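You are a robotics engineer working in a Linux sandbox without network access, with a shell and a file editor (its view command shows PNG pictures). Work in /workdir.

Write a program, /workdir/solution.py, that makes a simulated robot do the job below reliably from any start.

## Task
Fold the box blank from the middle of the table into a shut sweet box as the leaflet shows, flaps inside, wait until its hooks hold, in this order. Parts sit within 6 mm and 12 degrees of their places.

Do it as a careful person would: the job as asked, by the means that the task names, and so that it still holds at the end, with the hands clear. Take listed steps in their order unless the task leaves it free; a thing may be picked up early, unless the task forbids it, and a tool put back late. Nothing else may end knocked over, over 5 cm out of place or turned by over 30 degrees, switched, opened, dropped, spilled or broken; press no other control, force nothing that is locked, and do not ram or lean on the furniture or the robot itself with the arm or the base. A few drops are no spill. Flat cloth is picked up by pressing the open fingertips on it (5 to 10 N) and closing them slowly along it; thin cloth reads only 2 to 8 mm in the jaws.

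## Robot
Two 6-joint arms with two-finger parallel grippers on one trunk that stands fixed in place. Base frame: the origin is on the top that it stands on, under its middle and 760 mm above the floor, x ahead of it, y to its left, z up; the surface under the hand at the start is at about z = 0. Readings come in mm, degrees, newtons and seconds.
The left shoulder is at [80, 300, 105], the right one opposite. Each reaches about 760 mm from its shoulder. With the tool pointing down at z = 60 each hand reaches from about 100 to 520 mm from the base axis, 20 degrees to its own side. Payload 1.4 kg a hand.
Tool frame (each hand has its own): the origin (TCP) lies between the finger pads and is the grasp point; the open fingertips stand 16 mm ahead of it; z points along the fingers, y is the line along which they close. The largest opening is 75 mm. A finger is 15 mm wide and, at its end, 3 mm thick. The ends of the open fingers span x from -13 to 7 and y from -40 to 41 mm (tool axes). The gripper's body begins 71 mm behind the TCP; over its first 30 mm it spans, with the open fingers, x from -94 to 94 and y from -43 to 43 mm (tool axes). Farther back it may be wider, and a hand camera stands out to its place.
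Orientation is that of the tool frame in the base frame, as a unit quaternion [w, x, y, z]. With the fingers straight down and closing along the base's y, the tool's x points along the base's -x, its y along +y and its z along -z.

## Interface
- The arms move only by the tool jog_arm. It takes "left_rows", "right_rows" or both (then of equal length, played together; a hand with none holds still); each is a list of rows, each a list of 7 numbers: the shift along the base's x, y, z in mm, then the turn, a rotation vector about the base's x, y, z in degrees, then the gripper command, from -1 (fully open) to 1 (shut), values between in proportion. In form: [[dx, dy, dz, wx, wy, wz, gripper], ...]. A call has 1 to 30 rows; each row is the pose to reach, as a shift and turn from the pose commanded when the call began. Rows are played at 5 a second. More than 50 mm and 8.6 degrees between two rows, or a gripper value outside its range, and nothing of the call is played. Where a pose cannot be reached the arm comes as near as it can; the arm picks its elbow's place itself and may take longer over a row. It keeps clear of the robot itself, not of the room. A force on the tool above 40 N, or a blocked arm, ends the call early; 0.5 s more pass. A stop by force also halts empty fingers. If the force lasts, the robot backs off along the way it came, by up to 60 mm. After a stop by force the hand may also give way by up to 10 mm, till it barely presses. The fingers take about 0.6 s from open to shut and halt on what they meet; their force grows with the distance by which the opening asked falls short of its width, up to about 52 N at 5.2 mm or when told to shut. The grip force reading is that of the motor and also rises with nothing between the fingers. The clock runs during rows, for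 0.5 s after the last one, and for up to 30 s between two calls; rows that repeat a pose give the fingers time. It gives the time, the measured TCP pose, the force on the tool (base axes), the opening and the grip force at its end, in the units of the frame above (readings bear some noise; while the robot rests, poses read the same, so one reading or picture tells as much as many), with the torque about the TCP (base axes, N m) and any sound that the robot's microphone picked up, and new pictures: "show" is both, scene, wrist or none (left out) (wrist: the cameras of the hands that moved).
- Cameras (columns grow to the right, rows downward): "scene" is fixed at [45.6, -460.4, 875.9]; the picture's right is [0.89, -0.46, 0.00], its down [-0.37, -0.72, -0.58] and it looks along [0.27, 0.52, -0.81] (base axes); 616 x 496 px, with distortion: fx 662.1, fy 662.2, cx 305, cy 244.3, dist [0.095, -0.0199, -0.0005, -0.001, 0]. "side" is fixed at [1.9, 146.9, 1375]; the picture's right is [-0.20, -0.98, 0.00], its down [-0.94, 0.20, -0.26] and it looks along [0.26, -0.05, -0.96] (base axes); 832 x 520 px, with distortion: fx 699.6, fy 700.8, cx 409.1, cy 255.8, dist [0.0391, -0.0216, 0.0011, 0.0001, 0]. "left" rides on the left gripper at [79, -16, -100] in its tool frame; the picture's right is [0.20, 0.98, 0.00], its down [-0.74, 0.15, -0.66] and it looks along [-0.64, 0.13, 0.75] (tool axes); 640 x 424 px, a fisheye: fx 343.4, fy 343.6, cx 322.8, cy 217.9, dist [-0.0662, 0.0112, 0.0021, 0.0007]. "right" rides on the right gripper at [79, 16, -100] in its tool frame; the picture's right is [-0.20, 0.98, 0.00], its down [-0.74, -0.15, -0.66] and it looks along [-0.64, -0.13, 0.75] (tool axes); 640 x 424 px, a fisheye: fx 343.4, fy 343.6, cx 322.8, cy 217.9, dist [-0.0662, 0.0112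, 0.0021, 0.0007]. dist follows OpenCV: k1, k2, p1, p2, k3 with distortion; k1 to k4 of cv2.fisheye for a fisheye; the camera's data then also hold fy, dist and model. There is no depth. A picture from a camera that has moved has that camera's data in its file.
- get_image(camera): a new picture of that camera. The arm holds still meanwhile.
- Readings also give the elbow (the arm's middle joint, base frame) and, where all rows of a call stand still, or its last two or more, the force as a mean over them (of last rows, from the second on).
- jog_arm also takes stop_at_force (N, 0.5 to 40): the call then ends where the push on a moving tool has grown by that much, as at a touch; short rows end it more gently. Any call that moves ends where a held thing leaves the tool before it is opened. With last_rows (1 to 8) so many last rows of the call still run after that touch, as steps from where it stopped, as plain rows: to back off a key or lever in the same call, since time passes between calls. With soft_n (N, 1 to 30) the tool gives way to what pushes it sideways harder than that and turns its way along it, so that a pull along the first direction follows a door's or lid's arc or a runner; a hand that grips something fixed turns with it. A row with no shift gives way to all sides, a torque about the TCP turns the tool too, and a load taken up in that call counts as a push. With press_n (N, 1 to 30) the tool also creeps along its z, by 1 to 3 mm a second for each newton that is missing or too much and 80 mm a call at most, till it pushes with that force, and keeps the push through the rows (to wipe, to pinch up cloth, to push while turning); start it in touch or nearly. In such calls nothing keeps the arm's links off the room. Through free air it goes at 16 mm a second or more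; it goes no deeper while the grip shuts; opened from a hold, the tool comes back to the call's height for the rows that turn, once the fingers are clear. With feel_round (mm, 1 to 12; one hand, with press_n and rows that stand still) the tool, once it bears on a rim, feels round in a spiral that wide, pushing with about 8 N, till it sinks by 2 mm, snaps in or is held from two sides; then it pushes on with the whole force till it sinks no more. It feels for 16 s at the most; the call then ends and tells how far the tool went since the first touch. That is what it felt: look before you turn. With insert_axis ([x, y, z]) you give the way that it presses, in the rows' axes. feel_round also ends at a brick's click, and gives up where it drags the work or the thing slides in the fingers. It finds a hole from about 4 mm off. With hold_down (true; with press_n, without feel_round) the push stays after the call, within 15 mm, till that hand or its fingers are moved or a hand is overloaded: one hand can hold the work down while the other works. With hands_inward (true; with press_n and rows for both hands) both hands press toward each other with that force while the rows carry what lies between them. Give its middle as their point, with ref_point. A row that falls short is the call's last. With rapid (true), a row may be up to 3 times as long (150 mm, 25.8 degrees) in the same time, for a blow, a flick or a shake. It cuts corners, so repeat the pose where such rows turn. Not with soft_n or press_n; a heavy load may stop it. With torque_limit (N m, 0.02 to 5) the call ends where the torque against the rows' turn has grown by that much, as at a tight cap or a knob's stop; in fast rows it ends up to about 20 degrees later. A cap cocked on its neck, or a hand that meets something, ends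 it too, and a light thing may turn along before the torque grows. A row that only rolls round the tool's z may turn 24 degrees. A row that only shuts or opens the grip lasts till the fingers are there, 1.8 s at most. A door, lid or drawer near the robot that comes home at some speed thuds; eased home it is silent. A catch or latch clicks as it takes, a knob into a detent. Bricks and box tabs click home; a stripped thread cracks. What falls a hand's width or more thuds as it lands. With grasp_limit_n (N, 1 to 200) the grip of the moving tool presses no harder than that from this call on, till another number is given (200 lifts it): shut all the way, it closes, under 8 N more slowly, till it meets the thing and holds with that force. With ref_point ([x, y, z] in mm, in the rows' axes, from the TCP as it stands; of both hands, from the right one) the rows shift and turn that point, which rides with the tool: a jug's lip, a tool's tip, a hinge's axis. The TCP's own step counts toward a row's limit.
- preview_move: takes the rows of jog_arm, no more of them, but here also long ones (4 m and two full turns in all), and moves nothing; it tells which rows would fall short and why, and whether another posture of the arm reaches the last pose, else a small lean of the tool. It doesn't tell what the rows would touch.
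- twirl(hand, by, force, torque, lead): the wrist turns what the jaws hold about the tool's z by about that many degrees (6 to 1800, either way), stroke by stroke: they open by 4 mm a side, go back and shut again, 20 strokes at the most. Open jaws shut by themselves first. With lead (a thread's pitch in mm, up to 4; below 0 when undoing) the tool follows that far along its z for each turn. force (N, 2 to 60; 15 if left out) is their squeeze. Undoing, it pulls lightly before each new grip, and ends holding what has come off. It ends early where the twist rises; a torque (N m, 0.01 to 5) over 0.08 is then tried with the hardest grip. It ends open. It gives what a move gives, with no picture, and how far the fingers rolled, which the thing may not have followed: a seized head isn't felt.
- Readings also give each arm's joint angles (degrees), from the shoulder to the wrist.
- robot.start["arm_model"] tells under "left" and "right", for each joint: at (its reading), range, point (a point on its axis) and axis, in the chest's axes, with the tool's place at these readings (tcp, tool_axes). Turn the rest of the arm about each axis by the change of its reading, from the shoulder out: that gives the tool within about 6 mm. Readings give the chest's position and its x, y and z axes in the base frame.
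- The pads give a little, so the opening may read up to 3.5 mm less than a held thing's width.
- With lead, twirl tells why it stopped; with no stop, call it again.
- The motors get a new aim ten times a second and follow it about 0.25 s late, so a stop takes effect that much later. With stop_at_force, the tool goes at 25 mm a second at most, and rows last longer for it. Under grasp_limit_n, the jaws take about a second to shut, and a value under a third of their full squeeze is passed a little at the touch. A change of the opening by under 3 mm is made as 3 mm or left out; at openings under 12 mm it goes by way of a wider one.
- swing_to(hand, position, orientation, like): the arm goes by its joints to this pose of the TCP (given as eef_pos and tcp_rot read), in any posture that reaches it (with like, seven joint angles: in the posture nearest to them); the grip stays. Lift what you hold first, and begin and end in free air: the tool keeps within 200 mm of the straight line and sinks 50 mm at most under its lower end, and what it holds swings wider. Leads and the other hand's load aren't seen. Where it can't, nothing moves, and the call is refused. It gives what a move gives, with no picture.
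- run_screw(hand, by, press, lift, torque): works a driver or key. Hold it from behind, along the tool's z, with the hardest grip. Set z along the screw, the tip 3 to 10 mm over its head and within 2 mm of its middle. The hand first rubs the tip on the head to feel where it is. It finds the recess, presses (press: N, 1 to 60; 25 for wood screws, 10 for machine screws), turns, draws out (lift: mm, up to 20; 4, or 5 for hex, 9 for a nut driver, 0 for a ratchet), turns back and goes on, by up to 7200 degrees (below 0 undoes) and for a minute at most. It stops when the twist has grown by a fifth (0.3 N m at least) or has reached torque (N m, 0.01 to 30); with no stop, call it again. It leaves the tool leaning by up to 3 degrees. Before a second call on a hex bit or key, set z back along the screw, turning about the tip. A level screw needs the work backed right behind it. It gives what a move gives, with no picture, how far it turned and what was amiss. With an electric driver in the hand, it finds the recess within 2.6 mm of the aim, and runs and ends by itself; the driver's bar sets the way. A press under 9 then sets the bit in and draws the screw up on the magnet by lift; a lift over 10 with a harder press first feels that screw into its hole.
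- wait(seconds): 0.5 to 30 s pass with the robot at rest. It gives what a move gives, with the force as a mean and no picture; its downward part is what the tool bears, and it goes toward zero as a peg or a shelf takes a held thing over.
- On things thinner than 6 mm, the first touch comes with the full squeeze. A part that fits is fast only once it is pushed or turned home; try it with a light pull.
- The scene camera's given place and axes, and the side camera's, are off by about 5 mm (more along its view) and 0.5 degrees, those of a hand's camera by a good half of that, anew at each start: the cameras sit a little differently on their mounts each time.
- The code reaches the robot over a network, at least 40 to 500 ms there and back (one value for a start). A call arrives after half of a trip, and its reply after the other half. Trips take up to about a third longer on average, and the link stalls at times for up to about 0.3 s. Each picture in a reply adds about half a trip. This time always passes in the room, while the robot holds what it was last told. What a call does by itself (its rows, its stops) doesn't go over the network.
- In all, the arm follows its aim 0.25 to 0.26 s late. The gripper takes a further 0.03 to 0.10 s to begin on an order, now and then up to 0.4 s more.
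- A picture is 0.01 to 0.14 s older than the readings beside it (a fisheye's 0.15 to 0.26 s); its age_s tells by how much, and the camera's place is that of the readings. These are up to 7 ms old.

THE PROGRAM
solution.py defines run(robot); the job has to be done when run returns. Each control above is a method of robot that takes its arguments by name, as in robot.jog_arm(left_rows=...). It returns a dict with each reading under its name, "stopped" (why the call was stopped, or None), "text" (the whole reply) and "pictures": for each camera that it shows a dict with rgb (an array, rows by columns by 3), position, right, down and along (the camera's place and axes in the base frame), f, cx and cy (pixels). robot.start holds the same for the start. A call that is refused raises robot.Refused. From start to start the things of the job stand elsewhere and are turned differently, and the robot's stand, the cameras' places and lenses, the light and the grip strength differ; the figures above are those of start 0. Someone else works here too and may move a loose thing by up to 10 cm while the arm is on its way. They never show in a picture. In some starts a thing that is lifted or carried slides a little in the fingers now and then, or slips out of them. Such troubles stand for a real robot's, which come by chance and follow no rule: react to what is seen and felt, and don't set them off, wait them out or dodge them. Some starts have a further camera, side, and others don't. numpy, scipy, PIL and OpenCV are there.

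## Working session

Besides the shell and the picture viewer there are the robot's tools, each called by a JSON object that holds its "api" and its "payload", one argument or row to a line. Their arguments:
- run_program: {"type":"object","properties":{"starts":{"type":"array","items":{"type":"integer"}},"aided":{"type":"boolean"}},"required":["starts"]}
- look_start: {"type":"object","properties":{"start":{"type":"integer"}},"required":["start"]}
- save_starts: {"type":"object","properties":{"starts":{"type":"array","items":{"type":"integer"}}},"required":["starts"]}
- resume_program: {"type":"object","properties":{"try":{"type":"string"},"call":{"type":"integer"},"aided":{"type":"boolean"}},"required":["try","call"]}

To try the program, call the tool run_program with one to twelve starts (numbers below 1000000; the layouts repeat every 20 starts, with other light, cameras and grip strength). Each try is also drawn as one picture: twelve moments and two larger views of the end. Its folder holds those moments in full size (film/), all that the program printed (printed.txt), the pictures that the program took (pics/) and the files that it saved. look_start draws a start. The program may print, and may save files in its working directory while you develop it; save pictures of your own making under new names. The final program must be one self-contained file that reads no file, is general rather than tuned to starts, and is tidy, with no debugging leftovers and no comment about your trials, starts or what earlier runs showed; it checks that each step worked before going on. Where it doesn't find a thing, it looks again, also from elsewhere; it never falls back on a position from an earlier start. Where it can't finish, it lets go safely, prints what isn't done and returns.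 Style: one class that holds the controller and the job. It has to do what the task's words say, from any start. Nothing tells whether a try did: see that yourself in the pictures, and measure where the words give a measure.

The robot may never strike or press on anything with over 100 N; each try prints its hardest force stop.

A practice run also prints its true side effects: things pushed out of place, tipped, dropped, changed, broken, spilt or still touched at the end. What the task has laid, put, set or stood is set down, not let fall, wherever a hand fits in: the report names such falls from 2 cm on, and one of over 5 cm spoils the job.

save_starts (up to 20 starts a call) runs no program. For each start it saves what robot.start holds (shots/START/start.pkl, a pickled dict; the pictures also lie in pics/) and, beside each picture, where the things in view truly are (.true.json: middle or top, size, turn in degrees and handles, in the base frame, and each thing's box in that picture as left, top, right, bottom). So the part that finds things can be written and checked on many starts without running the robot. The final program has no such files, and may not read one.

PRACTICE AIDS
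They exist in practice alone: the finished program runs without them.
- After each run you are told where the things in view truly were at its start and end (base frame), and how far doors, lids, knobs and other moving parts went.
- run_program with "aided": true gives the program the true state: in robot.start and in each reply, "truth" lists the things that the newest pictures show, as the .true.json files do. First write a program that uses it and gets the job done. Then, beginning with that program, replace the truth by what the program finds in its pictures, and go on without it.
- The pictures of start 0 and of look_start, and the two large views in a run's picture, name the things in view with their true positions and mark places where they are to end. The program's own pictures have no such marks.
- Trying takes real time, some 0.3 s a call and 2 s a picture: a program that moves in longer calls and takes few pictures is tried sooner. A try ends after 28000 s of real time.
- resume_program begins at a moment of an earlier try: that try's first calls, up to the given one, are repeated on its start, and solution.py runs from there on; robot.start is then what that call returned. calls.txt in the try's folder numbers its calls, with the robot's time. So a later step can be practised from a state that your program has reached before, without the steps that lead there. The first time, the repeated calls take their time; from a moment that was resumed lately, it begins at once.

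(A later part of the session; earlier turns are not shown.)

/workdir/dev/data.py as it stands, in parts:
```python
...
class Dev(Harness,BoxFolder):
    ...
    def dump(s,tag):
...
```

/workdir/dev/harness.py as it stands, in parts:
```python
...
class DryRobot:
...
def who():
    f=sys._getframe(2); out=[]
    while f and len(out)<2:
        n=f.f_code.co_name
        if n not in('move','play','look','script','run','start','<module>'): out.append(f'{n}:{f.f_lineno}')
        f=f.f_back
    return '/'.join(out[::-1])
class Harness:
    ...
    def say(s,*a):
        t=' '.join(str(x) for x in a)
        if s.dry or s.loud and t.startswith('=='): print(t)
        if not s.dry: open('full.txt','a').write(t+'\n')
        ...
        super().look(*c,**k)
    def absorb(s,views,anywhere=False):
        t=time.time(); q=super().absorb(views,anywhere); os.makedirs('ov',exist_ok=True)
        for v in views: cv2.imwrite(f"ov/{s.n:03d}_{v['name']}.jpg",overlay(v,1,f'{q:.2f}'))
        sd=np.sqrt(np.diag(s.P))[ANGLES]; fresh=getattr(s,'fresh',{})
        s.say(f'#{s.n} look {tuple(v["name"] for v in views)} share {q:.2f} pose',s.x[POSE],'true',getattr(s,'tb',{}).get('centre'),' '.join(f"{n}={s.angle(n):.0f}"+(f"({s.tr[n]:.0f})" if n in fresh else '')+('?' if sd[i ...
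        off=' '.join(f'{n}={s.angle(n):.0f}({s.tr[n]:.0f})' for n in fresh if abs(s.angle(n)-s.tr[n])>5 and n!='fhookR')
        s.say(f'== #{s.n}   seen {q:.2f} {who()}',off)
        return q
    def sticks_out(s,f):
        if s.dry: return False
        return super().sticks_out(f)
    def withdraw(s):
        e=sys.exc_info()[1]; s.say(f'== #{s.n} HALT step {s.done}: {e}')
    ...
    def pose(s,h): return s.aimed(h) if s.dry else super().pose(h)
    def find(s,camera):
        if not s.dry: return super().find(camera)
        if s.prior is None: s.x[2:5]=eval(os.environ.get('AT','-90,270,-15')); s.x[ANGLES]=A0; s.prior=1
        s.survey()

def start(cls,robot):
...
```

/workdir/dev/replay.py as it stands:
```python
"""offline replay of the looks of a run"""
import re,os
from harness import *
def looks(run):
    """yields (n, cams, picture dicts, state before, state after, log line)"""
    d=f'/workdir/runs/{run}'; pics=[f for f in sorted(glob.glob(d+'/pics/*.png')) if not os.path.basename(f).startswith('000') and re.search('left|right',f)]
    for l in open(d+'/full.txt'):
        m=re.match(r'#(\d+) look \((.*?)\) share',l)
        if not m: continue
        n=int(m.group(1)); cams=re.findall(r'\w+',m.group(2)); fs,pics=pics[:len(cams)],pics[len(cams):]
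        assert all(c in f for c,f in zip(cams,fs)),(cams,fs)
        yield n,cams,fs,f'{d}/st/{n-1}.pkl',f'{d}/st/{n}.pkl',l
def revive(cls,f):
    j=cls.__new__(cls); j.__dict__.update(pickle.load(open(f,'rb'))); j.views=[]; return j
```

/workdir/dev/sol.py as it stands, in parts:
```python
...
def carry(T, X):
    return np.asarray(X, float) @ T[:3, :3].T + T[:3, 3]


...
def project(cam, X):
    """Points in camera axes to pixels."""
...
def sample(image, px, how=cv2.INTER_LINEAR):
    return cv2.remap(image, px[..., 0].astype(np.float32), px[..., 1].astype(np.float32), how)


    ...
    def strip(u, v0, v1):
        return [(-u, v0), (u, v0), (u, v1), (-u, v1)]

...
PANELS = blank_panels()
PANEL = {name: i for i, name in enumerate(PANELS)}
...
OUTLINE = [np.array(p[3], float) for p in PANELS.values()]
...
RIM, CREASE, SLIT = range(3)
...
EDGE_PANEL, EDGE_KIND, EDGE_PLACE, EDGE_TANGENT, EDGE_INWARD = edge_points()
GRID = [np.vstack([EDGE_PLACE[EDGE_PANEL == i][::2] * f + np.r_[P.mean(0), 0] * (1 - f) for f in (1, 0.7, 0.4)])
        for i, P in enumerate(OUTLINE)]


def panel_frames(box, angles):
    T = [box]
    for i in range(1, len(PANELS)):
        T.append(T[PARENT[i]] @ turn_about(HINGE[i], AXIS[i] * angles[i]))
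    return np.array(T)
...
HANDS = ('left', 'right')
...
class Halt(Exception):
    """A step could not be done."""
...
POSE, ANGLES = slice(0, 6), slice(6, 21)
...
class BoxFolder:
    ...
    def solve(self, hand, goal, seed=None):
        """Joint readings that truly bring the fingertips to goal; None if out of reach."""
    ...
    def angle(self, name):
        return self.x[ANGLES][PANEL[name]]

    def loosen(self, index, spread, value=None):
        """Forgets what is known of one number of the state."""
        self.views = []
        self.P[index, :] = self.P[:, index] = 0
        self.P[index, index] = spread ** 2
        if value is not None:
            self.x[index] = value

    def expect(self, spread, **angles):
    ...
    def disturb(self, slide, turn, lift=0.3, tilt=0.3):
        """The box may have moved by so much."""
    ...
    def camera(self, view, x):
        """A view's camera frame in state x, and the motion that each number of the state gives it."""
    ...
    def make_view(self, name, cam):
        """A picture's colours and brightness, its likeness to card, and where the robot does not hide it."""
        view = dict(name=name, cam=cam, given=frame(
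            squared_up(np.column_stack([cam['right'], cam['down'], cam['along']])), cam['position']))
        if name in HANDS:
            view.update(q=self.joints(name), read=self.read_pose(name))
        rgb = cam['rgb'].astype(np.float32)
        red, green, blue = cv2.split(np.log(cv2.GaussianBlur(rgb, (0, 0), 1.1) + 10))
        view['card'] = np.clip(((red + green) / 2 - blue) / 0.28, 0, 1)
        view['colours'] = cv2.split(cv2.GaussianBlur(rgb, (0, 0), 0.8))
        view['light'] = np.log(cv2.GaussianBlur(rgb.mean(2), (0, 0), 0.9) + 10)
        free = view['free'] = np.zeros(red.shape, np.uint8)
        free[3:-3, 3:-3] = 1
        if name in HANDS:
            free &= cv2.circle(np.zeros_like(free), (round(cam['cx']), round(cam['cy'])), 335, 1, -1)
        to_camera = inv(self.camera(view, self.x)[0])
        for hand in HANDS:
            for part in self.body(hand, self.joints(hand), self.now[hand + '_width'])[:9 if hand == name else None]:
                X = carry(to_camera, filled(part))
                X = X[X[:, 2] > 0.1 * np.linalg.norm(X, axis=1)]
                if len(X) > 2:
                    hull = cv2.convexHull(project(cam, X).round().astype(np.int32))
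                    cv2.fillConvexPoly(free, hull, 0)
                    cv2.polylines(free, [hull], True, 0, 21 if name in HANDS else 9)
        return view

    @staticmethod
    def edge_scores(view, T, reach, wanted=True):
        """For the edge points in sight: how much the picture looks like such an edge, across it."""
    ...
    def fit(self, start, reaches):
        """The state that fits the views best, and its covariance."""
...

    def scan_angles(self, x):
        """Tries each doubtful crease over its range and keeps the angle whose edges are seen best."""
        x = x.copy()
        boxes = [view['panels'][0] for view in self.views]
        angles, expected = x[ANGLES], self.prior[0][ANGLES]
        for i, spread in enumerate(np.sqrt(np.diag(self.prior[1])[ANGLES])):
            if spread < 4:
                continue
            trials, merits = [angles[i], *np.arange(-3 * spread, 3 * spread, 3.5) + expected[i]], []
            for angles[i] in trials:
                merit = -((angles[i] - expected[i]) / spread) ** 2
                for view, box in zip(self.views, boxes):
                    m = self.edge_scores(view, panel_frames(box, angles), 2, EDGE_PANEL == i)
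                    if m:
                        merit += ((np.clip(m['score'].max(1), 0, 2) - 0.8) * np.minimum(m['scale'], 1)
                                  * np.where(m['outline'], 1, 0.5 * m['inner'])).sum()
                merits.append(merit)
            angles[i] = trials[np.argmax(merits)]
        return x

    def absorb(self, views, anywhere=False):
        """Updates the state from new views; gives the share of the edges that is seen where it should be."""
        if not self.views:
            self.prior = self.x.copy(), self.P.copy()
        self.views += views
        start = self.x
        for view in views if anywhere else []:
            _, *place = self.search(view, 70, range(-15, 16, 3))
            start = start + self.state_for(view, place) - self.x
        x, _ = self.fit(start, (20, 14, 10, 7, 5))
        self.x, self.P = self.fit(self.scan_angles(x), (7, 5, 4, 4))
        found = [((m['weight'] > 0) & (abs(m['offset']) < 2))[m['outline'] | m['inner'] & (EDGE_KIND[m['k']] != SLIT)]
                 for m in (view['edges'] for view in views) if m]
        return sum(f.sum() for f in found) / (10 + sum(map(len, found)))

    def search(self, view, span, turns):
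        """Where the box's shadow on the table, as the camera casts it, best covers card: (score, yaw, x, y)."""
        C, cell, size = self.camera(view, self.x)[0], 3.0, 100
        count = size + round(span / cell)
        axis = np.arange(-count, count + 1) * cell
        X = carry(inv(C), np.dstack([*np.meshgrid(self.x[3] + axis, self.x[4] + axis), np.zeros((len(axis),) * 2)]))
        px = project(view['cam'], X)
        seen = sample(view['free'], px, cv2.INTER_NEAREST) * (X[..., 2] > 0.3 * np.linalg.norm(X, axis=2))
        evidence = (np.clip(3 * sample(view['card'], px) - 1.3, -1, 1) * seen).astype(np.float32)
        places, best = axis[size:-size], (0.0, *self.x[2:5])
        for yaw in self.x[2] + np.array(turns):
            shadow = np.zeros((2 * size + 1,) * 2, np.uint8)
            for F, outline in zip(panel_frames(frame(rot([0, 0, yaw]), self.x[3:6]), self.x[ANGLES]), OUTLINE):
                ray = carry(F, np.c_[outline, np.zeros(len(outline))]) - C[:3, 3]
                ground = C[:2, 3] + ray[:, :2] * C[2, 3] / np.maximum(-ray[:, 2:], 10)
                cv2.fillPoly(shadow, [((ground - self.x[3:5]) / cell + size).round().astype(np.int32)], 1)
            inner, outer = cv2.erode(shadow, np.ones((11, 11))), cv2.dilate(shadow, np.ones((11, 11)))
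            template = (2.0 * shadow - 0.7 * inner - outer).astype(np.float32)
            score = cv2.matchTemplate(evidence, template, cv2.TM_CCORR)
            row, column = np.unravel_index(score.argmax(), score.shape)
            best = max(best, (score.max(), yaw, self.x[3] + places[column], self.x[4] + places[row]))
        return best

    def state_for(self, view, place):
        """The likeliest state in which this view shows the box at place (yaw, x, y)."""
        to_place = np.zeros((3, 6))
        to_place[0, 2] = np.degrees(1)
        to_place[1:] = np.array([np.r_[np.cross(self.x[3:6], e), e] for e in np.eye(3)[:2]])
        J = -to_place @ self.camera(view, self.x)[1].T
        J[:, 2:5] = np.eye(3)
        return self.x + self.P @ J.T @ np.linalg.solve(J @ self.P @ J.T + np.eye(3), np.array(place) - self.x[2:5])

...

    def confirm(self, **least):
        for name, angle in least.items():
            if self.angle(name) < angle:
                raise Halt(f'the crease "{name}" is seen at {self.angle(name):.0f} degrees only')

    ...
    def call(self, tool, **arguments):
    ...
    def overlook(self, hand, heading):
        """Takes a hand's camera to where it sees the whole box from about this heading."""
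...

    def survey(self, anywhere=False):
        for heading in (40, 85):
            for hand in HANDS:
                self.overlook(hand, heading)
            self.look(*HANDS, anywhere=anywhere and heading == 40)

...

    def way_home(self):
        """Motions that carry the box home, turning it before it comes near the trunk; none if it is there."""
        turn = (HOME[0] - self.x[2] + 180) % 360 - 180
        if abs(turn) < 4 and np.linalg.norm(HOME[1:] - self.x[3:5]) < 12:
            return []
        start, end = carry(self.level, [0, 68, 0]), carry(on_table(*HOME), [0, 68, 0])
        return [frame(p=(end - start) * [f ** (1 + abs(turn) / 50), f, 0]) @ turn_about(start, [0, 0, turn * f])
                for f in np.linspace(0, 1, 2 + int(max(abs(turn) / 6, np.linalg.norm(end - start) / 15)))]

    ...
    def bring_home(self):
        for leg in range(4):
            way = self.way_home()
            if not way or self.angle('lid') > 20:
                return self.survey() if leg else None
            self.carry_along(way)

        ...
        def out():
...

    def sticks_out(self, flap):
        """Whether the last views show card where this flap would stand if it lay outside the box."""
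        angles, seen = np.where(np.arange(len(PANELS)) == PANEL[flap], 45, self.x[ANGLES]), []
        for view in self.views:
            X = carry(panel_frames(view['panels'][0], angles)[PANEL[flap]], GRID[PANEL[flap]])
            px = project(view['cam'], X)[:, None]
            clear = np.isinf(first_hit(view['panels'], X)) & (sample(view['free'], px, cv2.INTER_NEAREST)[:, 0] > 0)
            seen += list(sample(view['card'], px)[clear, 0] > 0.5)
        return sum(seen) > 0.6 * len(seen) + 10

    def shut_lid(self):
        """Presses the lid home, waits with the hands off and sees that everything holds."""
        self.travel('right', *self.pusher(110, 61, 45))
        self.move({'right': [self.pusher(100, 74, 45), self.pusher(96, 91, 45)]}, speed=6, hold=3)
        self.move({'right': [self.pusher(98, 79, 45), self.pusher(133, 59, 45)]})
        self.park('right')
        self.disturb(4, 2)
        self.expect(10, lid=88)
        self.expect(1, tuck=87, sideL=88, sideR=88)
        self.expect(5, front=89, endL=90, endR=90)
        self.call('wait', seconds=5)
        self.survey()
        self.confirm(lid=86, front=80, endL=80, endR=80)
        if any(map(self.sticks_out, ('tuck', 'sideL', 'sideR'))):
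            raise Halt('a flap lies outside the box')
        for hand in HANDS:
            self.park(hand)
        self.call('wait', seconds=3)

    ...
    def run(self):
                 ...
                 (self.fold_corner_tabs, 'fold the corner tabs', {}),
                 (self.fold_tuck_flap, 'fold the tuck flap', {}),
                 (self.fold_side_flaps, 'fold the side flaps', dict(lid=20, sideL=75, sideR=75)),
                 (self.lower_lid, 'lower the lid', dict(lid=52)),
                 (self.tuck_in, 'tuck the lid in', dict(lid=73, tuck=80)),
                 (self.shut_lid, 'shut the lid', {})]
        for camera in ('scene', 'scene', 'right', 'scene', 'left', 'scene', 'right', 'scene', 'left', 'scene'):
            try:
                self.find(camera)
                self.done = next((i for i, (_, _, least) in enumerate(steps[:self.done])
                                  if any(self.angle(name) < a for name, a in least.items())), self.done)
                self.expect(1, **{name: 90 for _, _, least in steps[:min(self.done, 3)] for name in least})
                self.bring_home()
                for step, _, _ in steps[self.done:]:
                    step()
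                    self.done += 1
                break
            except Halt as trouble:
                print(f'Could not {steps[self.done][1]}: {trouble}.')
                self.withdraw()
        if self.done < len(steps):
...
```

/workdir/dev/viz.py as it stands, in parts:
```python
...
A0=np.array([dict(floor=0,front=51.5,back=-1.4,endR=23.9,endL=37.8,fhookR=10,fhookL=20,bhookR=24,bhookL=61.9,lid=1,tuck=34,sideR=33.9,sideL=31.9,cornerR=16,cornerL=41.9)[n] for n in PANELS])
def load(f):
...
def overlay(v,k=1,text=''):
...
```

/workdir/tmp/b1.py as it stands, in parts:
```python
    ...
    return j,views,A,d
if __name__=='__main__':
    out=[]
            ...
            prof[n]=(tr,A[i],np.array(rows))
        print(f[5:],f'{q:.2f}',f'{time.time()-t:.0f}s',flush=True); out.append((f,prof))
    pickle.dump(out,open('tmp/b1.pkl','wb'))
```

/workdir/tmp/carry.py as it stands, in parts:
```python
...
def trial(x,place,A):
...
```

```bash
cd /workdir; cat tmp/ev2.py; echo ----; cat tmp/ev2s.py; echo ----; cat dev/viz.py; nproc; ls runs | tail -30
```

```text
import sys; sys.path.insert(0,'/workdir/dev')
from replay import *
cv2.setNumThreads(1)
def shares(views):
    out=[]
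    for key in (lambda m:m['outline'],lambda m:m['inner']&~m['outline']&(EDGE_KIND[m['k']]!=SLIT)):
        f=[((m['weight']>0)&(abs(m['offset'])<2))[key(m)] for m in (v['edges'] for v in views) if m]
        out+=[sum(a.sum() for a in f),sum(map(len,f))]
    return out
rng=np.random.default_rng(1); R=[]
for run in sys.argv[2:]:
    for n,cams,fs,before,after,line in looks(run):
        for kind in (0,1,2):
            j=revive(BoxFolder,before); views=[j.make_view(c,load(f)) for c,f in zip(cams,fs)]; x1=revive(BoxFolder,after).x
            if kind:
                a=rng.uniform(0,360); r=rng.uniform(*[(12,30),(30,100)][kind-1]); j.x[2:5]+=[rng.normal(0,4*kind),r*cos(a),r*sin(a)]
            j.absorb(views)
            # error of the box as the hand sees it
            E=[inv(j.box_frame(x))@j.true_chain(cams[0],j.joints(cams[0]),x)[0] for x in (j.x,x1)]
            R.append((run,n,kind,np.linalg.norm(E[0][:3,3]-E[1][:3,3]),*shares(views)))
pickle.dump(R,open(sys.argv[1],'wb'))
----
import pickle,numpy as np
np.set_printoptions(suppress=True,precision=2,linewidth=200)
R=pickle.load(open('tmp/e1.pkl','rb'))+pickle.load(open('tmp/e2.pkl','rb')); A=np.array([r[2:] for r in R],float)
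good=A[:,0]==0; rec=(A[:,0]>0)&(A[:,1]<4); lost=(A[:,0]>0)&(A[:,1]>10)
print(good.sum(),rec.sum(),lost.sum(),'recovered small',(rec&(A[:,0]==1)).sum(),'large',(rec&(A[:,0]==2)).sum())
for w in (0,.5,1,2):
    s=(A[:,2]+w*A[:,4])/(10+A[:,3]+w*A[:,5])
    print(w,'good',np.percentile(s[good],[0,1,5,50]),'lost',np.percentile(s[lost],[50,75,90,95,99,100]))
----
import sys,json,pickle,glob
from sol import *
np.set_printoptions(suppress=True,linewidth=220,precision=1)
TRUE={'front wall':'front','back wall':'back','far end wall':'endR','near end wall':'endL','far front hook tab':'fhookR','near front hook tab':'fhookL','far back hook tab':'bhookR','near back hook tab':'bhookL','lid':'lid','tuck flap':'tuck','far lid side flap':'sideR','near lid side flap':'sideL','far lid corner tab':'cornerR','near lid corner tab':'cornerL'}
A0=np.array([dict(floor=0,front=51.5,back=-1.4,endR=23.9,endL=37.8,fhookR=10,fhookL=20,bhookR=24,bhookL=61.9,lid=1,tuck=34,sideR=33.9,sideL=31.9,cornerR=16,cornerL=41.9)[n] for n in PANELS])
def load(f):
    c=json.load(open(f[:-4]+'.json')); c['rgb']=cv2.imread(f)[...,::-1].copy(); return c
def overlay(v,k=1,text=''):
    im=cv2.resize(v['cam']['rgb'][...,::-1],None,fx=k,fy=k,interpolation=cv2.INTER_CUBIC); m=v.get('edges')
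    im[cv2.resize(cv2.morphologyEx(v['free'],cv2.MORPH_GRADIENT,np.ones((2,2))),(im.shape[1],im.shape[0]),interpolation=0)>0]=(255,128,0)
    if m:
      for p,d,w,u in zip(m['p'],m['offset'],m['weight'],m['outline']|m['inner']):
        cv2.circle(im,tuple(((p+.5)*k).astype(int)),1,(0,255,0) if w>0 and abs(d)<2 else (0,0,255) if u else (255,255,0),-1)
    cv2.putText(im,text,(5,im.shape[0]-8),0,0.6,(0,255,255),2)
    return im
def sheet(ims,cols,sc,out='/workdir/tmp/m.png'):
    ims=[cv2.resize(i,None,fx=sc,fy=sc,interpolation=cv2.INTER_AREA) for i in ims]
    h=max(i.shape[0] for i in ims); w=max(i.shape[1] for i in ims)
    ims=[cv2.copyMakeBorder(i,0,h-i.shape[0],0,w-i.shape[1],0) for i in ims]
    while len(ims)%cols: ims.append(np.zeros((h,w,3),np.uint8))
    cv2.imwrite(out,np.vstack([np.hstack(ims[j:j+cols]) for j in range(0,len(ims),cols)]))
class Fake:
    def __init__(s,n): s.start=pickle.load(open(f'/workdir/shots/{n}/start.pkl','rb'))
2
037_start12
037_start4
038_start22
038_start27
038_start33
038_start45
039_start103
039_start105
039_start106
039_start108
039_start109
039_start110
039_start111
039_start114
039_start115
039_start116
040_start105
041_start105
042_start108
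042_start114
042_start202
042_start213
042_start217
042_start218
042_start219
042_start227
043_start108
043_start114
043_start217
043_start218
```

```bash
cd /workdir; cp dev/sol.py dev/sol_v4.py; python - <<'E'
s=open('dev/sol.py').read()
s=s.replace('''        for i, P in enumerate(OUTLINE)]


def panel_frames''','''        for i, P in enumerate(OUTLINE)]
BORDER = [np.vstack([np.linspace([*a, 0], [*b, 0], 1 + int(np.linalg.norm(b - a) / 25), endpoint=False)
                     for a, b in zip(P, np.roll(P, -1, 0))]) for P in OUTLINE]
SPAN = [dict(lid=(-30, 93), tuck=(15, 100)).get(name, (-8, 96)) for name in PANELS]


def panel_frames''')
a=s.index('    def scan_angles'); b=s.index('    def absorb')
s=s[:a]+'''    def likeness(self, view, T):
        """How well panels at the frames T (camera axes) explain a view: by what they cover, and by their edges."""
        cover = np.zeros_like(view['free'])
        for F, border in zip(T, BORDER):
            cv2.fillPoly(cover, [project(view['cam'], carry(F, border)).round().astype(np.int32)], 1)
        merit = view['evidence'][cover > 0].sum() * self.W * (np.linalg.norm(T[0, :3, 3]) / 300) ** 2
        m = self.edge_scores(view, T, 2)
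        if m:
            merit += ((np.clip(m['score'].max(1), 0, 2) - 0.8) * np.minimum(m['scale'], 1)
                      * np.where(m['outline'], 1, 0.5 * m['inner'])).sum()
        return merit

    W = 0.01

    def scan_angles(self, x):
        """Tries each doubtful crease over its range and keeps the angle that explains the views best."""
        x = x.copy()
        angles, expected = x[ANGLES], self.prior[0][ANGLES]
        for i, spread in enumerate(np.sqrt(np.diag(self.prior[1])[ANGLES])):
            if spread < 4:
                continue
            trials = np.unique(np.clip([angles[i], *np.arange(-3 * spread, 3 * spread, 3.5) + expected[i]], *SPAN[i]))
            merits = [sum(self.likeness(view, panel_frames(view['panels'][0], angles)) for view in self.views)
                      - ((angles[i] - expected[i]) / spread) ** 2 for angles[i] in trials]
            angles[i] = trials[np.argmax(merits)]
        return x

'''+s[b:]
s=s.replace('''            merits = [sum(self.likeness(view, panel_frames(view['panels'][0], angles)) for view in self.views)
                      - ((angles[i] - expected[i]) / spread) ** 2 for angles[i] in trials]
''','''            merits = []
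            for angles[i] in trials:
                merits.append(sum(self.likeness(view, panel_frames(view['panels'][0], angles)) for view in self.views)
                              - ((angles[i] - expected[i]) / spread) ** 2)
''')
s=s.replace('''                    cv2.polylines(free, [hull], True, 0, 21 if name in HANDS else 9)
        return view''','''                    cv2.polylines(free, [hull], True, 0, 21 if name in HANDS else 9)
        view['evidence'] = np.clip(3 * view['card'] - 1.3, -1, 1) * free
        return view''')
open('dev/sol.py','w').write(s)
E
cat > tmp/ev3.py <<'E'
import sys; sys.path.insert(0,'/workdir/dev')
from replay import *
import sol_v4
cv2.setNumThreads(1)
class Old(BoxFolder): scan_angles=sol_v4.BoxFolder.scan_angles
class W0(BoxFolder): W=0
class W1(BoxFolder): W=.01
class W3(BoxFolder): W=.03
R=[]
for run in sys.argv[2:]:
    for n,cams,fs,before,after,line in looks(run):
        tr={k:float(v) for k,v in re.findall(r'(\w+)=-?\d+\((-?\d+)\)',line)}
        j=revive(BoxFolder,before); sd=np.sqrt(np.diag(j.P))[ANGLES]
        if sd.max()<4: continue
        views=[j.make_view(c,load(f)) for c,f in zip(cams,fs)]; out={}
        for cls in (Old,W0,W1,W3):
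            j=revive(cls,before); t=time.time(); q=j.absorb([dict(v) for v in views],anywhere=n<12); out[cls.__name__]=(j.x[ANGLES].copy(),q,time.time()-t)
        R.append((run,n,sd,revive(BoxFolder,before).x[ANGLES],tr,out,revive(BoxFolder,before).done))
    pickle.dump(R,open(sys.argv[1],'wb'))
E
export OMP_NUM_THREADS=1 OPENBLAS_NUM_THREADS=1
nohup python tmp/ev3.py tmp/e1.pkl 039_start103 039_start105 039_start106 039_start108 039_start109 042_start202 042_start227 > tmp/e1 2>&1 &
nohup python tmp/ev3.py tmp/e2.pkl 039_start110 039_start111 039_start114 039_start115 039_start116 042_start218 042_start114 > tmp/e2 2>&1 &
sleep 240; cat tmp/e1 tmp/e2; ls -la tmp/e?.pkl
```

```text
Traceback (most recent call last):
  File "/workdir/tmp/ev3.py", line 11, in <module>
    for n,cams,fs,before,after,line in looks(run):
                                       ~~~~~^^^^^
  File "/workdir/dev/replay.py", line 11, in looks
    assert all(c in f for c,f in zip(cams,fs)),(cams,fs)
           ~~~^^^^^^^^^^^^^^^^^^^^^^^^^^^^^^^^
AssertionError: (['left', 'right'], ['/workdir/runs/039_start108/pics/121_right.png', '/workdir/runs/039_start108/pics/126_left.png'])
-rw-r--r-- 1 agent agent  94382 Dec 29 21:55 tmp/e1.pkl
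-rw-r--r-- 1 agent agent 136199 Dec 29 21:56 tmp/e2.pkl
```

```bash
cd /workdir; cat > tmp/ev3s.py <<'E'
import sys; sys.path.insert(0,'/workdir/dev')
from viz import *
import collections
R=sum((pickle.load(open(f,'rb')) for f in sys.argv[1:]),[]); names=list(PANELS)
print(len(R),'looks')
for v in R[0][5]:
    bad=[]; E=[]
    for run,n,sd,x0,tr,out,done in R:
        for k,a in tr.items():
            i=PANEL[k]
            if sd[i]<4 or k=='fhookR': continue
            e=out[v][0][i]-a; E.append(abs(e))
            if abs(e)>9: bad.append(f'{run[:3]}_{run[9:]}#{n}d{done}:{k}={out[v][0][i]:.0f}({a:.0f},p{x0[i]:.0f})')
    print(v,len(E),'mean %.2f'%np.mean(E),'bad',len(bad),'minq %.2f'%min(r[5][v][1] for r in R),'t %.1f'%np.mean([r[5][v][2] for r in R]),'max %.1f'%np.max([r[5][v][2] for r in R])); print('    ',' '.join(bad[:40]))
E
export OMP_NUM_THREADS=1 OPENBLAS_NUM_THREADS=1
python tmp/ev3.py tmp/e3.pkl 039_start109 042_start202 042_start227 2>&1 | tail -3; sleep 30; python tmp/ev3s.py tmp/e1.pkl tmp/e2.pkl tmp/e3.pkl
```

```text
274 looks
Old 574 mean 1.81 bad 15 minq 0.55 t 0.3 max 2.3
     039_103#7d0:cornerR=30(16,p30) 039_105#7d0:tuck=52(34,p30) 039_105#7d0:cornerR=25(16,p30) 039_105#7d0:cornerL=30(42,p30) 039_105#12d0:tuck=66(34,p52) 039_105#12d0:cornerR=29(16,p25) 039_110#7d0:cornerR=30(16,p30) 039_110#7d0:cornerL=29(42,p30) 039_110#12d0:cornerR=35(16,p30) 039_114#151d2:front=70(90,p91) 039_114#151d2:endL=76(90,p90) 039_114#151d2:bhookL=107(89,p89) 039_116#151d2:endL=76(90,p90) 039_116#151d2:bhookL=99(89,p89) 042_202#7d0:cornerR=30(16,p30)
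W0 574 mean 1.67 bad 8 minq 0.55 t 0.6 max 6.2
     039_103#7d0:cornerR=30(16,p30) 039_105#12d0:tuck=66(34,p52) 039_105#12d0:cornerR=29(16,p25) 039_110#7d0:cornerR=30(16,p30) 039_110#12d0:cornerR=35(16,p30) 039_111#7d0:cornerR=28(16,p30) 039_114#151d2:front=70(90,p91) 042_202#7d0:cornerR=30(16,p30)
W1 574 mean 1.62 bad 6 minq 0.55 t 0.6 max 6.5
     039_103#7d0:cornerR=30(16,p30) 039_105#12d0:tuck=66(34,p52) 039_105#12d0:cornerR=29(16,p25) 039_110#7d0:cornerL=28(42,p30) 039_110#12d0:cornerR=35(16,p30) 042_202#7d0:cornerR=30(16,p30)
W3 574 mean 1.64 bad 8 minq 0.55 t 0.6 max 6.7
     039_103#7d0:cornerR=30(16,p30) 039_105#7d0:cornerR=30(16,p30) 039_105#12d0:tuck=66(34,p52) 039_105#12d0:cornerR=29(16,p25) 039_110#7d0:cornerR=30(16,p30) 039_110#7d0:cornerL=26(42,p30) 039_110#12d0:cornerR=35(16,p30) 042_202#7d0:cornerR=30(16,p30)
```

```bash
cd /workdir; python - <<'E'
s=open('dev/sol.py').read()
s=s.replace("* self.W * (np","* 0.01 * (np").replace("    W = 0.01\n\n","")
open('dev/sol.py','w').write(s)
E
ls runs/043_start114/pics | grep png | head -30 | tr '\n' ' '; grep -E "^#[0-9]+ look" runs/043_start114/full.txt | cut -c1-40 | head -12;  tail -5 runs/043_start114/calls.txt
```

```text
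000_left.png 000_right.png 000_scene.png 000_side.png 002_scene.png 007_left.png 008_right.png 013_left.png 014_right.png 019_right.png 029_right.png 036_right.png 046_right.png 051_left.png 052_right.png 057_left.png 058_right.png 063_left.png 064_right.png 075_right.png 085_right.png 101_left.png 107_left.png 111_left.png 112_right.png 117_scene.png 121_left.png 122_right.png 127_left.png 128_right.png #7 look ('left', 'right') share 0.90 pos
#12 look ('left', 'right') share 0.81 po
#16 look ('right',) share 0.93 pose [  0
#24 look ('right',) share 0.95 pose [  0
#29 look ('right',) share 0.94 pose [  0
#37 look ('right',) share 0.92 pose [ -0
#42 look ('left', 'right') share 0.87 po
#47 look ('left', 'right') share 0.83 po
#52 look ('left', 'right') share 0.88 po
#60 look ('right',) share 0.86 pose [ -0
#68 look ('right',) share 0.95 pose [ -0
#82 look ('left',) share 0.90 pose [ -0.
333 538.0 s get_image
334 538.2 s get_image
335 542.1 s jog_arm
336 545.0 s jog_arm
337 548.6 s wait
```

```bash
cd /workdir; python - <<'E'
s=open('dev/sol.py').read()
a=s.index('    def absorb'); b=s.index('    def search')
s=s[:a]+'''    def absorb(self, views, start=None):
        """Updates the state from new views; gives the share of the edges that is seen where it should be."""
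        if not self.views:
            self.prior = self.x.copy(), self.P.copy()
        self.views += views
        x, _ = self.fit(self.x if start is None else start, (20, 14, 10, 7, 5))
        self.x, self.P = self.fit(self.scan_angles(x), (7, 5, 4, 4))
        found = [((m['weight'] > 0) & (abs(m['offset']) < 2))[m['outline'] | m['inner'] & (EDGE_KIND[m['k']] != SLIT)]
                 for m in (view['edges'] for view in views) if m]
        return sum(f.sum() for f in found) / (10 + sum(map(len, found)))

'''+s[b:]
s=s.replace('''        seen = sample(view['free'], px, cv2.INTER_NEAREST) * (X[..., 2] > 0.3 * np.linalg.norm(X, axis=2))
        evidence = (np.clip(3 * sample(view['card'], px) - 1.3, -1, 1) * seen).astype(np.float32)
''','''        evidence = sample(view['evidence'], px) * (X[..., 2] > 0.3 * np.linalg.norm(X, axis=2))
''')
a=s.index('    def state_for'); b=s.index('    def confirm')
s=s[:a]+'''    def rough_state(self, views):
        """The likeliest state in which each view shows the box where a search of that view finds it."""
        to_place = np.zeros((3, 6))
        to_place[0, 2] = np.degrees(1)
        to_place[1:] = np.array([np.r_[np.cross(self.x[3:6], e), e] for e in np.eye(3)[:2]])
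        J = np.vstack([-to_place @ self.camera(view, self.x)[1].T for view in views])
        J[:, 2:5] = np.tile(np.eye(3), (len(views), 1))
        miss = np.concatenate([self.search(view, 70, range(-15, 16, 3))[1:] - self.x[2:5] for view in views])
        return self.x + self.P @ J.T @ np.linalg.solve(J @ self.P @ J.T + np.diag([2, 9, 9] * len(views)), miss)

    def new_views(self, cameras):
        self.call('wait', seconds=0.5)
        return [self.make_view(name, self.call('get_image', camera=name)['pictures'][name]) for name in cameras]

    def measure(self, views, start=None):
        """Measures the box in these views; halts if it is not about where it should be."""
        before = self.x.copy(), self.P.copy(), []
        if self.absorb(views, start) < 0.44:
            self.x, self.P, self.views = before
            raise Halt('the box is not seen where it should be')

    def look(self, *hands):
        self.measure(self.new_views(hands))

'''+s[b:]
a=s.index('    def survey'); b=s.index('    def way_home')
s=s[:a]+'''    def views_around(self):
        views = []
        for heading in (40, 85):
            for hand in HANDS:
                self.overlook(hand, heading)
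            views += self.new_views(HANDS)
        return views

    def shapes(self):
        """The ways in which the back wall and the lid may stand by now."""
        upright = [dict(back=90, lid=lid) for lid in range(0, 91 if self.done >= 3 else 1, 15)]
        return upright if self.done else [dict(back=back, lid=0) for back in (0, 30, 60)] + upright

    def spot(self, view):
        """Searches a view for the box, in any place and shape."""
        found, turns = [], range(-180, 180, 6) if self.done < 5 else range(-120, 121, 6)
        for shape in self.shapes():
            self.expect(3, **shape)
            found.append((self.search(view, 220, turns), shape))
        (score, *place), shape = max(found, key=lambda finding: finding[0])
        if score < 300:
            raise Halt(f'the {view["name"]} camera does not show the box')
        self.expect(3, **shape)
        self.disturb(0, 0)
        for index, spread, value in zip((2, 3, 4), (5, 15, 15), place):
            self.loosen(index, spread, value)

    def recognise(self, views, loose):
        """Measures the box, whose place is roughly known and whose loose creases may stand anyhow."""
        x, P, tried = self.x, self.P, []
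        for shape in self.shapes():
            self.x, self.P = x.copy(), P.copy()
            self.expect(3, **{name: self.angle(name) for name in loose} | shape)
            self.absorb(views, self.rough_state(views))
            tried.append((sum(self.likeness(view, view['panels']) for view in views), self.x, shape))
        _, start, shape = max(tried, key=lambda trial: trial[0])
        self.x, self.P = x, P
        self.expect(25, **{name: shape.get(name, self.angle(name)) for name in loose})
        self.measure(views, start)

    def find(self, camera, loose):
        if camera in HANDS:
            self.overlook(camera, 40)
        self.spot(*self.new_views([camera]))
        self.recognise(self.views_around(), loose)

'''+s[b:]
s=s.replace("return self.survey() if leg else None","return self.measure(self.views_around()) if leg else None")
a=s.index('    def sticks_out'); b=s.index('    def shut_lid')
s=s[:a]+s[b:]
s=s.replace('''        self.expect(10, lid=88)
        self.expect(1, tuck=87, sideL=88, sideR=88)
        self.expect(5, front=89, endL=90, endR=90)
        self.call('wait', seconds=5)
        self.survey()
        self.confirm(lid=86, front=80, endL=80, endR=80)
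        if any(map(self.sticks_out, ('tuck', 'sideL', 'sideR'))):
            raise Halt('a flap lies outside the box')
''','''        self.expect(20, lid=85, tuck=87, sideL=88, sideR=88, front=89, endL=90, endR=90)
        self.call('wait', seconds=5)
        self.measure(self.views_around())
        self.confirm(lid=86, tuck=72, sideL=72, sideR=72, front=80, endL=80, endR=80)
''')
open('dev/sol.py','w').write(s)
E
python - <<'E'
import re
s=open('/workdir/dev/replay.py').read()
s='''"""offline replay of the looks of a run"""
import re,os
from harness import *
def pictures(run):
    d=f'/workdir/runs/{run}'; pics=[f for f in sorted(glob.glob(d+'/pics/*.png')) if not os.path.basename(f).startswith('000')]
    calls=[int(l.split()[0]) for l in open(d+'/calls.txt') if l.strip().endswith('get_image')]
    assert len(calls)==len(pics),(run,len(calls),len(pics))
    return dict(zip(calls,pics))
def looks(run):
    """yields (n, cams, picture files, state before, state after, log line)"""
    d=f'/workdir/runs/{run}'; pics=pictures(run)
    for l in open(d+'/full.txt'):
        m=re.match(r'#(\\d+) look \\((.*?)\\) share',l)
        if not m: continue
        n=int(m.group(1)); cams=re.findall(r'\\w+',m.group(2))[-2:]; fs=[pics[n-len(cams)+1+i] for i in range(len(cams))]
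        assert all(c in f for c,f in zip(cams,fs)),(cams,fs)
        yield n,cams,fs,f'{d}/st/{n-1}.pkl',f'{d}/st/{n}.pkl',l
def revive(cls,f):
    j=cls.__new__(cls); j.__dict__.update(pickle.load(open(f,'rb'))); j.views=[]; return j
def view_at(j,run,n):
    """the view of get_image call n, made with the state of j"""
    f=pictures(run)[n]; now=j.now; j.now=revive(BoxFolder,f'/workdir/runs/{run}/st/{n}.pkl').now
    v=j.make_view(f[:-4].split('_')[-1],load(f)); j.now=now; return v
'''
open('/workdir/dev/replay.py','w').write(s)
E
cd /workdir; head -8 runs/043_start114/calls.txt; python - <<'E'
import sys; sys.path.insert(0,'/workdir/dev')
from replay import *
for r in sorted(glob.glob('/workdir/runs/0[34]*')):
    r=r.split('/')[-1]
    if r<'037' or r[:3] in('038','040','041'): continue
    try: print(r,len(list(looks(r))),end='; ')
    except Exception as e: print(r,repr(e)[:100])
E
```

```text
1 1.1 s wait
2 1.2 s get_image
3 3.7 s jog_arm
4 6.2 s jog_arm
5 7.3 s wait
6 7.5 s get_image
7 7.6 s get_image
8 12.3 s jog_arm
037_start0 33; 037_start1 35; 037_start12 33; 037_start4 33; 039_start103 36; 039_start105 34; 039_start106 34; 039_start108 49; 039_start109 36; 039_start110 34; 039_start111 34; 039_start114 44; 039_start115 36; 039_start116 44; 042_start108 22; 042_start114 55; 042_start202 36; 042_start213 22; 042_start217 24; 042_start218 46; 042_start219 26; 042_start227 36; 043_start108 35; 043_start114 35; 043_start217 35; 043_start218 35; 
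```

```bash
cd /workdir; python - <<'E'
s=open('dev/sol.py').read()
s=s.replace('''        found, turns = [], range(-180, 180, 6) if self.done < 5 else range(-120, 121, 6)
        for shape in self.shapes():
            self.expect(3, **shape)
            found.append((self.search(view, 220, turns), shape))
''','''        span, turns = (150, range(-120, 121, 6)) if self.prior else (220, range(-180, 180, 6))
        found = []
        for shape in self.shapes():
            self.expect(3, **shape)
            found.append((self.search(view, span, turns), shape))
''')
s=s.replace('''    def find(self, camera, loose):
        if camera in HANDS:
            self.overlook(camera, 40)
        self.spot(*self.new_views([camera]))
        self.recognise(self.views_around(), loose)
''','''    def find(self, camera, results):
        """Finds the box and sees how many steps are done; results are the least angles that each step leaves."""
        for least in results[self.done:]:
            self.expect(3, **{name: min(self.angle(name), angle - 12) for name, angle in least.items()})
        hooked = {name: 90 for least in results[:min(self.done, 3)] for name in least}
        self.expect(1, **hooked)
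        if camera in HANDS:
            self.overlook(camera, 40)
        self.spot(*self.new_views([camera]))
        self.recognise(self.views_around(), [name for name in list(PANELS)[1:] if name not in hooked])
        self.done = next(i for i, least in enumerate(results) if (i >= self.done and not least)
                         or any(self.angle(name) < angle for name, angle in least.items()))
''')
s=s.replace('''                self.find(camera)
                self.done = next((i for i, (_, _, least) in enumerate(steps[:self.done])
                                  if any(self.angle(name) < a for name, a in least.items())), self.done)
                self.expect(1, **{name: 90 for _, _, least in steps[:min(self.done, 3)] for name in least})
''','''                self.find(camera, [least for _, _, least in steps])
''')
open('dev/sol.py','w').write(s)
h=open('dev/harness.py').read()
h=h.replace('''    def absorb(s,views,anywhere=False):
        t=time.time(); q=super().absorb(views,anywhere); os.makedirs('ov',exist_ok=True)
        for v in views: cv2.imwrite(f"ov/{s.n:03d}_{v['name']}.jpg",overlay(v,1,f'{q:.2f}'))''','''    def absorb(s,views,start=None):
        t=time.time(); q=super().absorb(views,start)
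        if sys._getframe(1).f_code.co_name=='recognise': return q
        os.makedirs('ov',exist_ok=True)
        for i,v in enumerate(views): cv2.imwrite(f"ov/{s.n:03d}_{i}{v['name']}.jpg",overlay(v,1,f'{q:.2f}'))''')
h=h.replace('''    def sticks_out(s,f):
        if s.dry: return False
        return super().sticks_out(f)
''','''    def views_around(s):
        if not s.dry: return super().views_around()
        for heading in (40,85):
            for h in HANDS: s.overlook(h,heading)
    def measure(s,*a):
        if not s.dry: super().measure(*a)
''')
h=h.replace('''    def find(s,camera):
        if not s.dry: return super().find(camera)''','''    def find(s,camera,results):
        if not s.dry:
            super().find(camera,results); return s.say(f'== #{s.n} FOUND done={s.done}',s.x[2:5])''').replace("        s.survey()\n","        s.views_around()\n").replace("not in('move','play','look',","not in('move','play','look','measure',")
open('dev/harness.py','w').write(h)
E
cat > tmp/f1.py <<'E'
"""first find, offline"""
import sys; sys.path.insert(0,'/workdir/dev')
from replay import *
cv2.setNumThreads(1)
RES=[dict(back=75, endL=75, bhookL=72),dict(front=75, fhookL=72),dict(endR=75, fhookR=72, bhookR=72),{},{},dict(lid=20, sideL=75, sideR=75),dict(lid=52),dict(lid=73, tuck=80),{}]
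if __name__=='__main__':
  for run in sys.argv[1:]:
    j=revive(BoxFolder,f'runs/{run}/st/0.pkl'); ns=sorted(pictures(run))[:5]
    j.new_views=lambda c:[view_at(j,run,ns[0])]; j.views_around=lambda:[view_at(j,run,n) for n in ns[1:]]
    t=time.time(); old=revive(BoxFolder,f'runs/{run}/st/{ns[-1]}.pkl')
    try: j.find('scene',RES)
    except Halt as e: print(run,e); continue
    sh=[]
    for v in j.views:
        m=v['edges']; f=((m['weight'] > 0) & (abs(m['offset']) < 2))[m['outline'] | m['inner'] & (EDGE_KIND[m['k']] != SLIT)]; sh.append(f'{f.mean():.2f}/{len(f)}')
    print(run,j.done,j.x[2:5]-old.x[2:5],' '.join(sh),' '.join(f'{n}={a:.0f}({b:.0f})' for n,a,b in zip(PANELS,j.x[ANGLES],A0) if abs(a-b)>5),f'{time.time()-t:.0f}s',flush=True)
E
export OMP_NUM_THREADS=1 OPENBLAS_NUM_THREADS=1
(python tmp/f1.py $(cd runs; ls -d 037* 039*) > tmp/e1 2>&1 &) ; python tmp/f1.py $(cd runs; ls -d 042* 043*) 2>&1; sleep 25; cat tmp/e1
```

```text
042_start108 0 [-0.  -1.  -0.1] 0.92/577 0.88/509 0.80/450 0.93/462  14s
042_start114 0 [-0.1 -0.1  1.1] 0.94/593 0.87/513 0.80/447 0.94/457  14s
042_start202 0 [-0.   0.7 -1.3] 0.92/509 0.88/503 0.61/458 0.90/459 tuck=27(34) 13s
042_start213 0 [-0.   0.6 -1.6] 0.93/568 0.90/515 0.70/442 0.89/430  13s
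042_start217 0 [-0.1 -2.2 -0.5] 0.91/477 0.90/502 0.77/441 0.88/455  14s
042_start218 0 [-0.  -0.4 -0.5] 0.94/586 0.90/503 0.74/442 0.88/451  14s
042_start219 0 [-0.   1.3 -1.4] 0.94/584 0.85/493 0.80/463 0.88/461  13s
042_start227 0 [-0.   0.2 -0.7] 0.90/614 0.85/502 0.67/448 0.92/433  17s
043_start108 0 [-0.1 -0.9 -0.2] 0.92/581 0.89/510 0.80/446 0.93/453  17s
043_start114 0 [0.1 0.2 1.4] 0.94/586 0.88/513 0.79/444 0.92/456  18s
043_start217 0 [-0.1 -2.1 -0.7] 0.91/475 0.88/507 0.78/445 0.89/459  14s
043_start218 0 [-0.5 -0.7 -0.8] 0.93/588 0.89/506 0.75/437 0.89/448  13s
037_start0 0 [-0.  -0.2 -0.4] 0.92/517 0.87/512 0.89/450 0.93/445  13s
037_start1 0 [-0.1  0.3 -1.8] 0.93/552 0.85/481 0.87/451 0.90/445  14s
037_start12 0 [-0.  -0.7 -0.4] 0.90/545 0.87/486 0.73/445 0.87/458  13s
037_start4 0 [-0.1 -0.6 -0.9] 0.93/615 0.90/525 0.71/457 0.88/463  14s
039_start103 0 [-0.1 -1.6 -1.1] 0.96/521 0.90/513 0.82/449 0.93/456  14s
039_start105 0 [-0.1  0.6 -1.6] 0.92/548 0.85/514 0.78/462 0.84/435  14s
039_start106 0 [-0.3 -0.7 -0.2] 0.96/587 0.91/518 0.87/443 0.93/453  13s
039_start108 0 [-0.  -0.9 -0.3] 0.93/581 0.91/504 0.82/450 0.91/456  17s
039_start109 0 [ 0.  -0.3 -0.2] 0.92/573 0.91/502 0.80/459 0.91/455  18s
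039_start110 0 [ 0.   1.  -1.6] 0.85/528 0.88/503 0.83/530 0.91/455 tuck=24(34) cornerR=26(16) 18s
039_start111 0 [-0.4  0.9 -3.4] 0.89/567 0.88/547 0.80/451 0.89/454 tuck=26(34) cornerR=22(16) 15s
039_start114 0 [-0.1 -0.3  1.3] 0.94/589 0.89/511 0.79/448 0.92/449  14s
039_start115 0 [ 0.   1.2 -0.5] 0.95/594 0.83/493 0.78/448 0.91/447  14s
```

```bash
cd /workdir
cat > tmp/f2.py <<'E'
"""recovery find on dumps, offline, with a wrong state"""
import sys; sys.path.insert(0,'/workdir/dev'); sys.path.insert(0,'/workdir/tmp')
from replay import *
from f1 import RES
cv2.setNumThreads(1)
rng=np.random.default_rng(int(sys.argv[1]))
for f in sorted(sum((glob.glob(f'runs/{r}/dump_*.pkl') for r in sys.argv[2:]),[])):
    d=pickle.load(open(f,'rb')); j=BoxFolder(DryRobot()); j.model=d['model']; j.x=d['x'].copy(); j.P=d['P'].copy(); j.prior=(1,1)
    A=np.array([0]+[d['tr'][n] for n in list(PANELS)[1:]],float); A[PANEL['fhookR']]=89 if d['done']>=3 else j.angle('fhookR')
    def mk(items):
        out=[]
        for n,cam,now in items: j.now=now; out.append(j.make_view(n,cam))
        return out
    j.new_views=lambda c:mk(d['views'][:1]); j.views_around=lambda:mk(d['views'][1:])
    j.done=d['done']-rng.integers(0,2); d0=j.done
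    a=rng.uniform(0,360); r=rng.uniform(0,100); j.x[2:5]+=[rng.normal(0,20),r*cos(a),r*sin(a)]
    j.x[ANGLES][1:]+=rng.normal(0,12,14)
    t=time.time()
    try: j.find('scene',RES)
    except Halt as e: print(f,e); continue
    sh=[]
    for v in j.views:
        m=v['edges']; g=((m['weight'] > 0) & (abs(m['offset']) < 2))[m['outline'] | m['inner'] & (EDGE_KIND[m['k']] != SLIT)]; sh.append(f'{g.mean():.2f}')
    print(f[14:17],f[23:-4],f"{d0}>{j.done}({d['done']})",j.x[2:5]-d['x'][2:5],' '.join(sh),' '.join(f'{n}={a:.0f}({b:.0f})' for n,a,b in zip(PANELS,j.x[ANGLES],A) if abs(a-b)>6),f'{time.time()-t:.0f}s',flush=True)
E
export OMP_NUM_THREADS=1 OPENBLAS_NUM_THREADS=1
(python tmp/f2.py 1 043_start108 043_start114 > tmp/e1 2>&1 &) ; python tmp/f2.py 2 043_start217 043_start218 2>&1; sleep 20; cat tmp/e1
```

```text
217 fold_corner_tabs 3>3(4) [ 0.   3.9 -2.5] 0.79 0.69 0.78 0.68  9s
217 fold_side_flaps 6>6(6) [-0.3  2.7 -1.5] 0.79 0.54 0.71 0.70  8s
217 fold_tuck_flap 5>5(5) [-0.   3.3 -1.1] 0.78 0.69 0.77 0.70  8s
217 hook_left_end 2>2(2) [-0.3  5.  -1.4] 0.77 0.67 0.75 0.71 fhookR=36(1) cornerR=26(15) 7s
217 hook_right_end 3>3(3) [0.4 5.  3.2] 0.78 0.69 0.83 0.65 cornerR=29(15) 8s
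runs/043_start217/dump_lower_lid.pkl the box is not seen where it should be
runs/043_start217/dump_raise_walls.pkl the box is not seen where it should be
runs/043_start217/dump_tuck_in.pkl the box is not seen where it should be
218 fold_corner_tabs 4>4(4) [ 0.3  0.5 -1.7] 0.79 0.72 0.77 0.76  9s
218 fold_side_flaps 6>6(6) [-0.5 -1.3 -1.8] 0.83 0.70 0.80 0.78  10s
218 fold_tuck_flap 4>4(5) [ 0.3 -0.2 -0.1] 0.81 0.69 0.82 0.77  11s
218 hook_left_end 1>2(2) [ 0.1  0.7 -1.3] 0.80 0.76 0.76 0.75 cornerR=29(15) cornerL=56(40) 10s
218 hook_right_end 2>3(3) [ 0.2 -0.  -1.2] 0.82 0.77 0.82 0.73 cornerL=20(39) 7s
218 lower_lid 7>7(7) [-0.   0.4 -2.1] 0.73 0.75 0.81 0.77  7s
218 raise_walls 0>1(1) [ 0.2 -0.4  0.9] 0.83 0.84 0.78 0.83  13s
218 tuck_in 8>8(8) [-0.5  0.7 -2.2] 0.80 0.67 0.71 0.75 tuck=101(94) sideR=76(89) sideL=77(89) 8s
108 fold_corner_tabs 4>4(4) [ 0.2  1.4 -0.6] 0.86 0.84 0.87 0.75  8s
108 fold_side_flaps 5>6(6) [ 0.  -0.8 -0.2] 0.84 0.81 0.83 0.80  8s
108 fold_tuck_flap 5>5(5) [0.1 0.6 1.1] 0.84 0.81 0.85 0.75  9s
108 hook_left_end 2>2(2) [0.3 2.  0.6] 0.83 0.86 0.84 0.76 cornerR=22(15) cornerL=68(40) 6s
108 hook_right_end 3>3(3) [ 0.3 -0.1  0.4] 0.87 0.83 0.86 0.73 tuck=18(26) cornerR=7(15) 8s
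108 lower_lid 7>7(7) [-0.1  1.  -1.2] 0.83 0.83 0.80 0.83  7s
108 raise_walls 0>1(1) [-0.2  0.9 -0.9] 0.92 0.85 0.89 0.82 cornerR=23(16) cornerL=11(41) 12s
108 tuck_in 7>8(8) [-0.2  1.  -2.3] 0.83 0.85 0.78 0.76 sideR=95(88) 7s
114 fold_corner_tabs 4>4(4) [ 0.  -0.5 -1.2] 0.84 0.87 0.77 0.74  8s
114 fold_side_flaps 6>6(6) [-0.1 -0.5 -0.6] 0.84 0.80 0.78 0.77  10s
114 fold_tuck_flap 4>4(5) [ 0.1 -0.7 -0.6] 0.85 0.86 0.78 0.78  11s
114 hook_left_end 1>2(2) [-0.1  0.4 -0.4] 0.84 0.90 0.77 0.72  10s
114 hook_right_end 3>3(3) [ 0.1 -0.4 -1.5] 0.85 0.86 0.77 0.71 cornerL=57(40) 9s
114 lower_lid 6>7(7) [-0.3  0.9 -3.1] 0.81 0.88 0.79 0.78  7s
runs/043_start114/dump_raise_walls.pkl the box is not seen where it should be
114 tuck_in 7>7(8) [-0.3 -1.3 -2.5] 0.78 0.87 0.82 0.76  8s
```

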